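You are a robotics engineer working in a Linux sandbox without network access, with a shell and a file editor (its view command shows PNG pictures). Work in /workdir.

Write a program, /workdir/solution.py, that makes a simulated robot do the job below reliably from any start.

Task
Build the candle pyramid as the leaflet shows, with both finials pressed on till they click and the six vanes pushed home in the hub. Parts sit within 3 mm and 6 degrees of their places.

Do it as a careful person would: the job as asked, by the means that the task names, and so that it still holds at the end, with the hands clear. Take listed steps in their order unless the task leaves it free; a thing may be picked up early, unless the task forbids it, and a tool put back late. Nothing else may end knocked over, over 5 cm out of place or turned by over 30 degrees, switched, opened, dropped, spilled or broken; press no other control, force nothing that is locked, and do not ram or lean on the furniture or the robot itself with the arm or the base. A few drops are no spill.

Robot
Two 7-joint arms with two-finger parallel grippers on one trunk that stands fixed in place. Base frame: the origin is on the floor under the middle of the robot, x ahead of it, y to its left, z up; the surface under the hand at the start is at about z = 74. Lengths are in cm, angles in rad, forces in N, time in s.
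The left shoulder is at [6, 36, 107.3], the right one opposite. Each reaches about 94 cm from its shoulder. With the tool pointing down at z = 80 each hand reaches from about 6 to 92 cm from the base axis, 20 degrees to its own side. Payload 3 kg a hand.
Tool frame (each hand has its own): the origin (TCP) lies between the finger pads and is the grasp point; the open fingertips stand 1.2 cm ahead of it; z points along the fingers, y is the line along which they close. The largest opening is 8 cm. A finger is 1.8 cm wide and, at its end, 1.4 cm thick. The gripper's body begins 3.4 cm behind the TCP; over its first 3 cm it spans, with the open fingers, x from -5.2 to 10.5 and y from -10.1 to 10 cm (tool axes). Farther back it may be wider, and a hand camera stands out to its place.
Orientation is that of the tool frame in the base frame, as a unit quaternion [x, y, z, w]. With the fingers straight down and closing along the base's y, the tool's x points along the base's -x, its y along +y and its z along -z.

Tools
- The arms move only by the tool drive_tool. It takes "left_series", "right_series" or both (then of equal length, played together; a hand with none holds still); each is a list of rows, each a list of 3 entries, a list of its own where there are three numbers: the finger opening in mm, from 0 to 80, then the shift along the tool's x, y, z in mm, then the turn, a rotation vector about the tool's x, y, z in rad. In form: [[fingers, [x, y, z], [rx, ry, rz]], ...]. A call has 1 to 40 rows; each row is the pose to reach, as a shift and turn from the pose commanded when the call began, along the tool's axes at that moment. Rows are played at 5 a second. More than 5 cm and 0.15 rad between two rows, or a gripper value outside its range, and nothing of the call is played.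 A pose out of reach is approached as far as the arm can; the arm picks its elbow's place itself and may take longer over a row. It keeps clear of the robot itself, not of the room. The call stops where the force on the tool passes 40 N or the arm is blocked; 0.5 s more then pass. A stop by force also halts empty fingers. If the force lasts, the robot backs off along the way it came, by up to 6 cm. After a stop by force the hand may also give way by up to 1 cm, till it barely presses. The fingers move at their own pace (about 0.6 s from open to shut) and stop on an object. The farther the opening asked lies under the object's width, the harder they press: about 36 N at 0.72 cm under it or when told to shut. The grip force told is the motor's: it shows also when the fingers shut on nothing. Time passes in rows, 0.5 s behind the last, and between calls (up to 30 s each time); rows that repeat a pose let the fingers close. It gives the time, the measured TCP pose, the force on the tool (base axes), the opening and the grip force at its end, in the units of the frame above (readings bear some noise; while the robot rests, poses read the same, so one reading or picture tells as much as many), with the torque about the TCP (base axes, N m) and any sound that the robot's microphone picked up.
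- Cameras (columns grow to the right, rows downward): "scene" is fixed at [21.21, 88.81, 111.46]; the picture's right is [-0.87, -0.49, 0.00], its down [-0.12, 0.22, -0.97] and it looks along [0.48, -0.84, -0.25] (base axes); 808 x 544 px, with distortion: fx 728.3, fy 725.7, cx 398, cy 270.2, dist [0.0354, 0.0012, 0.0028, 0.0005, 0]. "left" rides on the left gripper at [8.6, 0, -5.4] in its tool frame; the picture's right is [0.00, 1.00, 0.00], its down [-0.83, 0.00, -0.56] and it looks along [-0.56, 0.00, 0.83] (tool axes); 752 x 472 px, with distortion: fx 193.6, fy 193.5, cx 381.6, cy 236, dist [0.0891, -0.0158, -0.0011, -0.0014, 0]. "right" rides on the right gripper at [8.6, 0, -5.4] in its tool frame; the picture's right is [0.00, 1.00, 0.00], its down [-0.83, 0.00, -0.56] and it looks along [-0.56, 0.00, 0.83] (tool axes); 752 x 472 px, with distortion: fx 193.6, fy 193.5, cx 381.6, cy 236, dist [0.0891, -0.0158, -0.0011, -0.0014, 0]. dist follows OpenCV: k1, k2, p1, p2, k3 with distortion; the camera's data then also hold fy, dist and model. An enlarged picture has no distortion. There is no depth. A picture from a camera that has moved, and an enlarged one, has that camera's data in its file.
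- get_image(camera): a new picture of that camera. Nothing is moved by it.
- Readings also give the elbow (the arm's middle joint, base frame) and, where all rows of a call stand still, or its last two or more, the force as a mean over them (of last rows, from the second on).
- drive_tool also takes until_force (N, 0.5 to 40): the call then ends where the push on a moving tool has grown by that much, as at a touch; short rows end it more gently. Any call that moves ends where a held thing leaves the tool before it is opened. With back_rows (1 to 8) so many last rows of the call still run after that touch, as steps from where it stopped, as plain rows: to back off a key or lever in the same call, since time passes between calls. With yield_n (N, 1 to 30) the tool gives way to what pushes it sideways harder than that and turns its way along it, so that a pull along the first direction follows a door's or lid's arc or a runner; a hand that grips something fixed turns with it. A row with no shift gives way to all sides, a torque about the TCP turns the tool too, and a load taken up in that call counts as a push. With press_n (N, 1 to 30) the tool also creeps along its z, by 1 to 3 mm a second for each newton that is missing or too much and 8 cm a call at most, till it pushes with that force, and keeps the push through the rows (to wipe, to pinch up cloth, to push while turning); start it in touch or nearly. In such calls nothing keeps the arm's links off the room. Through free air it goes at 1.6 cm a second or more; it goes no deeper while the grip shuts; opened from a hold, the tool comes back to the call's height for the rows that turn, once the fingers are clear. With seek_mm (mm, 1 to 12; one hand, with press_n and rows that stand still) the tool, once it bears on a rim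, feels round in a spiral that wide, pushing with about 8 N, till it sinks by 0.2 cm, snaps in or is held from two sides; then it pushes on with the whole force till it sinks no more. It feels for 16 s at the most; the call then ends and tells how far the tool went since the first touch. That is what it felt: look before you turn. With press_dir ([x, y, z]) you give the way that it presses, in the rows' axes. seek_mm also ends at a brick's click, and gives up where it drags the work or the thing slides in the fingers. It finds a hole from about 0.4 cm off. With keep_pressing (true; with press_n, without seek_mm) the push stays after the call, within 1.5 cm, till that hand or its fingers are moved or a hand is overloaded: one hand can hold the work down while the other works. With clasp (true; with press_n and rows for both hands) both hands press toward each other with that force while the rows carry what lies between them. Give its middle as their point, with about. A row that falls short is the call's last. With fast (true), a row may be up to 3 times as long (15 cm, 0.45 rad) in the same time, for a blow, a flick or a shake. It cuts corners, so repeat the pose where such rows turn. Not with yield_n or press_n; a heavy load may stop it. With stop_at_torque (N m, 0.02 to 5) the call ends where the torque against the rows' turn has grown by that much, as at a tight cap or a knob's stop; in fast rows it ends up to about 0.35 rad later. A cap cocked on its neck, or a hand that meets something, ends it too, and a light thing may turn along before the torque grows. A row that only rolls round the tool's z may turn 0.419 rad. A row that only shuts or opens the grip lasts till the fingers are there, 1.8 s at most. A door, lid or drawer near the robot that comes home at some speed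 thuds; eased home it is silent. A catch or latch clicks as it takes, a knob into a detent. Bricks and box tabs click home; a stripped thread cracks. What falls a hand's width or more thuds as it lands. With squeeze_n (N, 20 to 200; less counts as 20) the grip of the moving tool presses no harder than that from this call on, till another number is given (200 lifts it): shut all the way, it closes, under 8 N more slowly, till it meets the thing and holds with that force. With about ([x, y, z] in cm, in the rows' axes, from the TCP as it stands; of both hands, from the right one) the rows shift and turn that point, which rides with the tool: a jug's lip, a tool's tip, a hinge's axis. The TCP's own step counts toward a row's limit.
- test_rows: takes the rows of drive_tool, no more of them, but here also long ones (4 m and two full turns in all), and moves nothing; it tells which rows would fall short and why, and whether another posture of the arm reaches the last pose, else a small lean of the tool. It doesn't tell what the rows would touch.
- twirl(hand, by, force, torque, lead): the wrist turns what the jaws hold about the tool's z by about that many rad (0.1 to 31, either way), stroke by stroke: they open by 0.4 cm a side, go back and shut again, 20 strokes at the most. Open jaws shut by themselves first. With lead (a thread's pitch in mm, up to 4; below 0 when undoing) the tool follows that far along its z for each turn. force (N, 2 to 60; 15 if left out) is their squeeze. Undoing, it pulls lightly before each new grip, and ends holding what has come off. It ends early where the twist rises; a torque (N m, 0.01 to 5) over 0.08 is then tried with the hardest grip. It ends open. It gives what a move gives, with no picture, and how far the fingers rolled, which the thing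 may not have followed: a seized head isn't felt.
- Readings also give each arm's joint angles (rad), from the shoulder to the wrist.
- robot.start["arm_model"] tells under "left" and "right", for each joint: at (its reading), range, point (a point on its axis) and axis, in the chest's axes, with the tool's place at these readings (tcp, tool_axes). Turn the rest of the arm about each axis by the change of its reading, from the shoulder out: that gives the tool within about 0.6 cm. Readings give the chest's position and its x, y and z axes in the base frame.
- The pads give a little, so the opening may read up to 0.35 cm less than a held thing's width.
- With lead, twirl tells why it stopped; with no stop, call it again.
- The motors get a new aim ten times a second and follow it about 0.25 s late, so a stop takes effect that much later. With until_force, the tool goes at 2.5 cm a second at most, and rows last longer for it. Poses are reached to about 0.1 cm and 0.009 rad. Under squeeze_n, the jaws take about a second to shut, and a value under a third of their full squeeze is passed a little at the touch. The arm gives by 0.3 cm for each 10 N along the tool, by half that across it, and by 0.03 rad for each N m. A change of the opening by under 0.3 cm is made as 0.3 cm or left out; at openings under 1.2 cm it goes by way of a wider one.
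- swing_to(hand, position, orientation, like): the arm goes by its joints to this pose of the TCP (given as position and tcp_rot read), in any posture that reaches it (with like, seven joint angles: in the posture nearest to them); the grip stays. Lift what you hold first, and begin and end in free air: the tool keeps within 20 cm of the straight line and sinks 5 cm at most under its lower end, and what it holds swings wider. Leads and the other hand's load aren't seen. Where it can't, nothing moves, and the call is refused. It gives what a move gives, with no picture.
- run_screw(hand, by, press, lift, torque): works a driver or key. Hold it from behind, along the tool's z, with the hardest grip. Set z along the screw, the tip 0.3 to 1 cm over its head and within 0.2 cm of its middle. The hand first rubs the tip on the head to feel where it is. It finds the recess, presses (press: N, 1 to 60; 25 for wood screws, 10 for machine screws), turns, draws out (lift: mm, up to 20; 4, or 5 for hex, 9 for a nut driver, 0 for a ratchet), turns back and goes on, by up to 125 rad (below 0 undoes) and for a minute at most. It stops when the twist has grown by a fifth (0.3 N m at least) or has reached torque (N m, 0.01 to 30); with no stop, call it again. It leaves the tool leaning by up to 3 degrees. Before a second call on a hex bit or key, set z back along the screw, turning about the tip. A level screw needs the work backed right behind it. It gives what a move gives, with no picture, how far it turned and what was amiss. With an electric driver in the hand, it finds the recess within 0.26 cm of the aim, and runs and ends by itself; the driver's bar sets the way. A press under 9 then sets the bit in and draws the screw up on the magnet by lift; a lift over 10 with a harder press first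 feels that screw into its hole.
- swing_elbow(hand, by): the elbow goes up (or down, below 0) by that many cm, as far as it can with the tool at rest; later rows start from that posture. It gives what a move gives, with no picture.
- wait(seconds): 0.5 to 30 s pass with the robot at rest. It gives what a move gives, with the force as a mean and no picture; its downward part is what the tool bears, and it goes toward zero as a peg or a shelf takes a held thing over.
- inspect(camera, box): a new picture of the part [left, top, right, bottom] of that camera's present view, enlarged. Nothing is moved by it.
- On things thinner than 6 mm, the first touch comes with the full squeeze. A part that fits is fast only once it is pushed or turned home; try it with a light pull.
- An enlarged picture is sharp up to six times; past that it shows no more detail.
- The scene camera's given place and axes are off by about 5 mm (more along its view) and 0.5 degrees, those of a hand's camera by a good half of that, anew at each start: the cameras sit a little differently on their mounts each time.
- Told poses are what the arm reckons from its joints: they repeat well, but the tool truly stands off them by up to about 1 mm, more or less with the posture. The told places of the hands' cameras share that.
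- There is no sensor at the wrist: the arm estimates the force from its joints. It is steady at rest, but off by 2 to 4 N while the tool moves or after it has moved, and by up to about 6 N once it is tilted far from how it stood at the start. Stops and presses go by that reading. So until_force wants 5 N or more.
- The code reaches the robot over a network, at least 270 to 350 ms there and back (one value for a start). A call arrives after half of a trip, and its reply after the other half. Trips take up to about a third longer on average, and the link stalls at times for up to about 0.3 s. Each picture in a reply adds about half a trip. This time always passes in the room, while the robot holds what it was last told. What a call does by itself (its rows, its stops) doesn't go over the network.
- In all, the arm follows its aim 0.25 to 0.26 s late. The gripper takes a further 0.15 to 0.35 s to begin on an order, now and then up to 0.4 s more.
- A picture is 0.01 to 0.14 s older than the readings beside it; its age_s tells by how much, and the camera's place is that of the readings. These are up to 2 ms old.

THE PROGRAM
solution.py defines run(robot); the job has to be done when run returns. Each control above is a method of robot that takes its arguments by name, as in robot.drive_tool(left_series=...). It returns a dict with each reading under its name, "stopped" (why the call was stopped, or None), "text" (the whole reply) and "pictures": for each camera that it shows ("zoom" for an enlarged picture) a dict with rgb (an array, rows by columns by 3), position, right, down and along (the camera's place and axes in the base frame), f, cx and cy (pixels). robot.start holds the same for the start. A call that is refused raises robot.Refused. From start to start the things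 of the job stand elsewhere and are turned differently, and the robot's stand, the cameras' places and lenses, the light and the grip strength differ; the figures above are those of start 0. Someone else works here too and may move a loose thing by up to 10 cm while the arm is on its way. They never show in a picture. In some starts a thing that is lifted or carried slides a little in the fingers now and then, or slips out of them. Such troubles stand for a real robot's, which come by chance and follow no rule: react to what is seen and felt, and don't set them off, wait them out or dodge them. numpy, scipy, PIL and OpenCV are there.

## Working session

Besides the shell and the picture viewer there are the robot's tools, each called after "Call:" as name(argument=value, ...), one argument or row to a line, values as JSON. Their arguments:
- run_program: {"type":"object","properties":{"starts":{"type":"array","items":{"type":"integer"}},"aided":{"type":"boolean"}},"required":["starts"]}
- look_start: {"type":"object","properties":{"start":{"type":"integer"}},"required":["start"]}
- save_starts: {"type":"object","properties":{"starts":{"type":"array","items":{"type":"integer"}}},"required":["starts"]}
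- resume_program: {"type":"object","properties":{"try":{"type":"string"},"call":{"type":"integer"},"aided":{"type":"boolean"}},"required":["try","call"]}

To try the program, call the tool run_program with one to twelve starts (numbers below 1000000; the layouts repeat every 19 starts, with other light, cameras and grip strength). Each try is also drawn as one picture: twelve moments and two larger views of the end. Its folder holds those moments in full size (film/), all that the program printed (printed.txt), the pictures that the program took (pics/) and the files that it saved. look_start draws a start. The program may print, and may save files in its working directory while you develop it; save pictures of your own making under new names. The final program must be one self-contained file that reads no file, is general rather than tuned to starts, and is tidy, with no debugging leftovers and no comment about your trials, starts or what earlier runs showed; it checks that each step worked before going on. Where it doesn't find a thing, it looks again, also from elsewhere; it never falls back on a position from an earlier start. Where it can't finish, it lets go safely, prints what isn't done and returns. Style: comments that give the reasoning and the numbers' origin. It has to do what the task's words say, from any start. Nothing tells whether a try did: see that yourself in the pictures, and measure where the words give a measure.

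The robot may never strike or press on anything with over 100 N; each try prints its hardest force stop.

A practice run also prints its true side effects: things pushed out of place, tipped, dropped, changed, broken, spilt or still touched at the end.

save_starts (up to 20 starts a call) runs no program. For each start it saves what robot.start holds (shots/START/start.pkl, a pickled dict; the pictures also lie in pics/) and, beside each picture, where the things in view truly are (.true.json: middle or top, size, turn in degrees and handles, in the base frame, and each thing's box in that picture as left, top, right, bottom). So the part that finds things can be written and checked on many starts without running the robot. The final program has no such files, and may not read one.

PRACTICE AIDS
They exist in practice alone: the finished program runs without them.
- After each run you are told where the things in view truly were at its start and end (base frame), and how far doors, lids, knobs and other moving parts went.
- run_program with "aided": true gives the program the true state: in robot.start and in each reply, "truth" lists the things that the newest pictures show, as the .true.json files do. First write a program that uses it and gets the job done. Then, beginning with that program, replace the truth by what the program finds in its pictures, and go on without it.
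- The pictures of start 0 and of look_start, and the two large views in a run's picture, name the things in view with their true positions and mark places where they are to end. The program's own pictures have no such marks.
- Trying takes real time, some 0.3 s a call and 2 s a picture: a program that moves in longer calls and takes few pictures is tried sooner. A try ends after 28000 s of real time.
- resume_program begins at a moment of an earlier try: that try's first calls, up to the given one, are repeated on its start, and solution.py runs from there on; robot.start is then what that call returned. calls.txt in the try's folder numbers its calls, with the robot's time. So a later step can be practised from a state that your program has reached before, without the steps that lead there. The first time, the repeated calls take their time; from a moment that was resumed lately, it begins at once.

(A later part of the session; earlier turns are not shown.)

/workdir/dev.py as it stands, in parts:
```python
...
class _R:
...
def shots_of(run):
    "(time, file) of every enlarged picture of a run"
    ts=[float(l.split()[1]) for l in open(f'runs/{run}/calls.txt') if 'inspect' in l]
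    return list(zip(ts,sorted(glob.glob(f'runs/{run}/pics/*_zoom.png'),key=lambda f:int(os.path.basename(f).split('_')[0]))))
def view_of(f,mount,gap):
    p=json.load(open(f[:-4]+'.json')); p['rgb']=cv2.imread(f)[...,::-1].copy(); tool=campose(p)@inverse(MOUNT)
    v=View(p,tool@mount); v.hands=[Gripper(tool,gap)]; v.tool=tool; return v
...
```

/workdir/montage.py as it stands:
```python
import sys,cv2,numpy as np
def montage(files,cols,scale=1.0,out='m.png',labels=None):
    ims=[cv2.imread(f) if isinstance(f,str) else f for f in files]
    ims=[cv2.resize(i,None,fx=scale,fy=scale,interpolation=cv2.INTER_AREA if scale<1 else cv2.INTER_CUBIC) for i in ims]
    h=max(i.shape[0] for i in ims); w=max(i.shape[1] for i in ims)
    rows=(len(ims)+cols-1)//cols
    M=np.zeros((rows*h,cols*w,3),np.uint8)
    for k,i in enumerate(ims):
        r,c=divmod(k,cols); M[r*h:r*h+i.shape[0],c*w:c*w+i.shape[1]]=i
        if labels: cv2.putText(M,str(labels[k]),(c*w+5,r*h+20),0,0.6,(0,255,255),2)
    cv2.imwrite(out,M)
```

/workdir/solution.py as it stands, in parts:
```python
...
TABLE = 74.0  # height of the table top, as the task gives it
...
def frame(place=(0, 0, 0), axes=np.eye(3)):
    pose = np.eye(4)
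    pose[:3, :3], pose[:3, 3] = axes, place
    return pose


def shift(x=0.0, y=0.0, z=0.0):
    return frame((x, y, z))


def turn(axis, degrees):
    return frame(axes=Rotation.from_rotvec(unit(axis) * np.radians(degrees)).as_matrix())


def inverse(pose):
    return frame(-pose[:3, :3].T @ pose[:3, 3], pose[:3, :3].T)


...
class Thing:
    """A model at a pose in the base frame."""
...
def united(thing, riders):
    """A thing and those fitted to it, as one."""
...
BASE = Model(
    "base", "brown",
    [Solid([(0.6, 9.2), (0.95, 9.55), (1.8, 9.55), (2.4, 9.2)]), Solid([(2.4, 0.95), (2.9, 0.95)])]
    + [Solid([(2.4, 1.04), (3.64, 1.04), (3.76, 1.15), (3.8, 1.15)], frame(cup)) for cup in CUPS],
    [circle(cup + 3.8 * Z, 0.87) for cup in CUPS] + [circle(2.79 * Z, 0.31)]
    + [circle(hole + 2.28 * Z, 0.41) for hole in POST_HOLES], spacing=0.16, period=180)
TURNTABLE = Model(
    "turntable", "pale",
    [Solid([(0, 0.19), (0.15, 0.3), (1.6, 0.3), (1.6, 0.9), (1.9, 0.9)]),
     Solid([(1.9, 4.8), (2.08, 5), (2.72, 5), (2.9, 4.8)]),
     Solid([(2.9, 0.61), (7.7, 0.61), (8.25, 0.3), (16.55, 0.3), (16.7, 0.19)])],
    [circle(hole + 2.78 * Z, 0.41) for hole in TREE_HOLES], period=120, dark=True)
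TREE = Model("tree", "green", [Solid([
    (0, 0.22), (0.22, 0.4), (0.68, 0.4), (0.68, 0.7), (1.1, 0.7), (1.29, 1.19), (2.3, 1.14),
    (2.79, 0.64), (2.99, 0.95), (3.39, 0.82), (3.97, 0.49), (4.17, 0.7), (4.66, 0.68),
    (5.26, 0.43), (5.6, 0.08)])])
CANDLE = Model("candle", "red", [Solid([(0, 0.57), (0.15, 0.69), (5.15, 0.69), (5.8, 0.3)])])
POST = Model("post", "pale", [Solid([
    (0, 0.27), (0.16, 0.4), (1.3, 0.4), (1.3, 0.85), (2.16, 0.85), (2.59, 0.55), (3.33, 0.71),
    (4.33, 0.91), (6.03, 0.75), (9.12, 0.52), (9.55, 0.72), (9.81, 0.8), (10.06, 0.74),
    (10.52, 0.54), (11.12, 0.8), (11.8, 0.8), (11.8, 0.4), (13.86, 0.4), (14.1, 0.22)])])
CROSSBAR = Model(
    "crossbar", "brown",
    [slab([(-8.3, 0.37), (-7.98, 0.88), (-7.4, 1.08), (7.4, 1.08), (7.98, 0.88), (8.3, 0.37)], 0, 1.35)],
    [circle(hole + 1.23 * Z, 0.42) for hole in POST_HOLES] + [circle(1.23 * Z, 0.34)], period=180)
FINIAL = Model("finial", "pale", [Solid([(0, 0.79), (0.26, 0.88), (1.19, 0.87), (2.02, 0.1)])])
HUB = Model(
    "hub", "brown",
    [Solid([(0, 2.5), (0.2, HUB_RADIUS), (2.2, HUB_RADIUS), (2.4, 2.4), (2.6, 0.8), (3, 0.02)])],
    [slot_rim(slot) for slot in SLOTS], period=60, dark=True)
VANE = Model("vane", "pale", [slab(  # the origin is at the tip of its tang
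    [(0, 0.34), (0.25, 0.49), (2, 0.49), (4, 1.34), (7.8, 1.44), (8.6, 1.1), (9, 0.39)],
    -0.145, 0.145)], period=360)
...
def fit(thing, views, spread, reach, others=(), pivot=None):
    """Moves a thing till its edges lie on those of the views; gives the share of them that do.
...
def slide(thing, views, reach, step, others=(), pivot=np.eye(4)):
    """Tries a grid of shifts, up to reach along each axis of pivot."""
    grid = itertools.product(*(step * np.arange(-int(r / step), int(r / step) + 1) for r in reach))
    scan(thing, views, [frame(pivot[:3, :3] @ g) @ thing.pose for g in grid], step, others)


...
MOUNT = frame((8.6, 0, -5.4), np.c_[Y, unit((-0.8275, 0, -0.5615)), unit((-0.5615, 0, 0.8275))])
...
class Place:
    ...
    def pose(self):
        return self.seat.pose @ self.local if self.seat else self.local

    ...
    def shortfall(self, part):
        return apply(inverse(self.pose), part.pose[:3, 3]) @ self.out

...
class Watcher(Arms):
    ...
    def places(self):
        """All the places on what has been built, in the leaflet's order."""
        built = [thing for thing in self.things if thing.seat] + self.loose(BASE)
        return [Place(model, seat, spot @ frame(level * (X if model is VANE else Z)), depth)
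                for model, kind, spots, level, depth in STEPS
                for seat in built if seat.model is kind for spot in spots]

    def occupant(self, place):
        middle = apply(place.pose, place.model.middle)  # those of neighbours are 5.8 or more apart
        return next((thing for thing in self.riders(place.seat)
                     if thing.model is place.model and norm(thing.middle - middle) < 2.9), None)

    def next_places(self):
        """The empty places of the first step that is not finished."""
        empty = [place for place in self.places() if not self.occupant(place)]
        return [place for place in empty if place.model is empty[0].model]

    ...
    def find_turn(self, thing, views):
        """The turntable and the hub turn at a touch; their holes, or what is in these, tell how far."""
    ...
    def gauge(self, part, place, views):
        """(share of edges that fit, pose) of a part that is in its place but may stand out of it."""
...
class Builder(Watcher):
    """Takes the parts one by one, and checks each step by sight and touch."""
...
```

```bash
cd /workdir; export OMP_NUM_THREADS=1; cat > tmp/h10.py <<'E'
exec(open('/workdir/dev.py').read())
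# true base pose and true hub pose at the end, from the run replies
T={'035_start65':(47.1,4.1,-121,-61),'035_start55':(47.1,3.0,100,39),'035_start56':(45.3,5.0,-120,57),'035_start57':(44.2,8.0,41,162),
   '035_start58':(48.9,-1.0,0,122),'035_start60':(47.1,-1.0,180,-121),'036_start64':(46.1,-7.0,120,61),'036_start66':(40.9,16.2,-81,98),'036_start70':(44.7,-0.9,-100,-41)}
for run,(x,y,a,ha) in T.items():
    r=_R(); r.start=pickle.load(open('shots/0/start.pkl','rb')); b=Builder(r)
    base=Thing(BASE,shift(x,y,TABLE)@turn(Z,a)); b.things=[base]
    while b.next_places():
        p=b.next_places()[0]; t=Thing(p.model,p.pose); t.seat=p.seat; b.things.append(t)
        if p.model is HUB: t.pose=frame(t.pose[:3,3])@turn(Z,ha)
    hub=next(t for t in b.things if t.model is HUB); bar=next(t for t in b.things if t.model is CROSSBAR)
    fs=[f for _,f in shots_of(run)][-3:]; res={}
    for m,ref in ((VANE,hub),(FINIAL,bar)):
        views=[view_of(f,MOUNT,0.0) for f in fs]
        for v in views:
            for whole in (united(base,[t for t in b.things if t.model in(POST,CANDLE,CROSSBAR)]),):
                s=Thing(whole.model,whole.pose); scr=[t for t in b.things if t.model in (VANE,HUB,TURNTABLE,TREE)]
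                slide(s,[v],(1.2,1.2,.6),.3,scr); fit(s,[v],(1,1,1,2,2,2),.5,scr,frame(base.pose[:3,3]+8*Z)); v.pose=whole.pose@inverse(s.pose)@v.pose
        if m is VANE: b.find_turn(hub,views)
        g=[(b.gauge(b.occupant(p),p,views),p) for p in b.places() if p.model is m]
        res[m]=[(round(10*p.shortfall(Thing(m,pose)),1),round(sh,1)) for (sh,pose),p in g]
    print(run[4:],'vanes mm',[float(v) for v,_ in res[VANE]],'minfit',min(s for _,s in res[VANE]),'finials mm',[float(v) for v,_ in res[FINIAL]],'minfit',min(s for _,s in res[FINIAL]),flush=True)
E
timeout 420 python3 tmp/h10.py 2>&1 | tail -12 | cut -c1-170; grep -c "no click" runs/03[56]_*/printed.txt | tr '\n' ' '; echo; md5sum solution.py runs/036_start70/solution.py
```

```text
start65 vanes mm [-0.1, 0.3, 0.4, 0.2, 0.1, 0.3] minfit 0.7 finials mm [0.8, 0.7] minfit 0.8
start55 vanes mm [0.3, 0.3, 0.0, -0.4, -0.0, 0.5] minfit 0.7 finials mm [1.1, 0.5] minfit 0.9
start56 vanes mm [-0.3, -0.2, 0.1, -0.1, -0.2, -0.4] minfit 0.9 finials mm [0.4, 0.7] minfit 0.7
start57 vanes mm [0.0, 0.0, -0.1, -0.2, 0.1, 0.3] minfit 0.8 finials mm [0.7, 1.0] minfit 0.8
start58 vanes mm [0.5, -0.5, -0.0, 0.6, 1.4, 0.4] minfit 0.7 finials mm [0.6, 0.7] minfit 0.8
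start60 vanes mm [-0.3, 0.3, 0.3, 0.1, 0.8, -0.0] minfit 0.9 finials mm [0.9, 0.5] minfit 0.9
start64 vanes mm [-0.2, -0.2, 0.3, 0.2, 0.1, 1.0] minfit 0.8 finials mm [0.8, 0.7] minfit 0.8
start66 vanes mm [-0.7, -0.1, 0.1, -0.1, -0.2, 0.8] minfit 0.8 finials mm [0.7, 0.6] minfit 0.8
start70 vanes mm [-0.4, -0.2, 1.8, 0.4, 0.1, 1.1] minfit 0.7 finials mm [0.5, 0.7] minfit 0.8
runs/035_start55/printed.txt:0 runs/035_start56/printed.txt:0 runs/035_start57/printed.txt:0 runs/035_start58/printed.txt:0 runs/035_start60/printed.txt:0 runs/035_start65/printed.txt:0 runs/036_start63/printed.txt:0 runs/036_start64/printed.txt:0 runs/036_start66/printed.txt:0 runs/036_start70/printed.txt:0 
2560231e88bf01029a809c883cdefaf2  solution.py
2560231e88bf01029a809c883cdefaf2  runs/036_start70/solution.py
```

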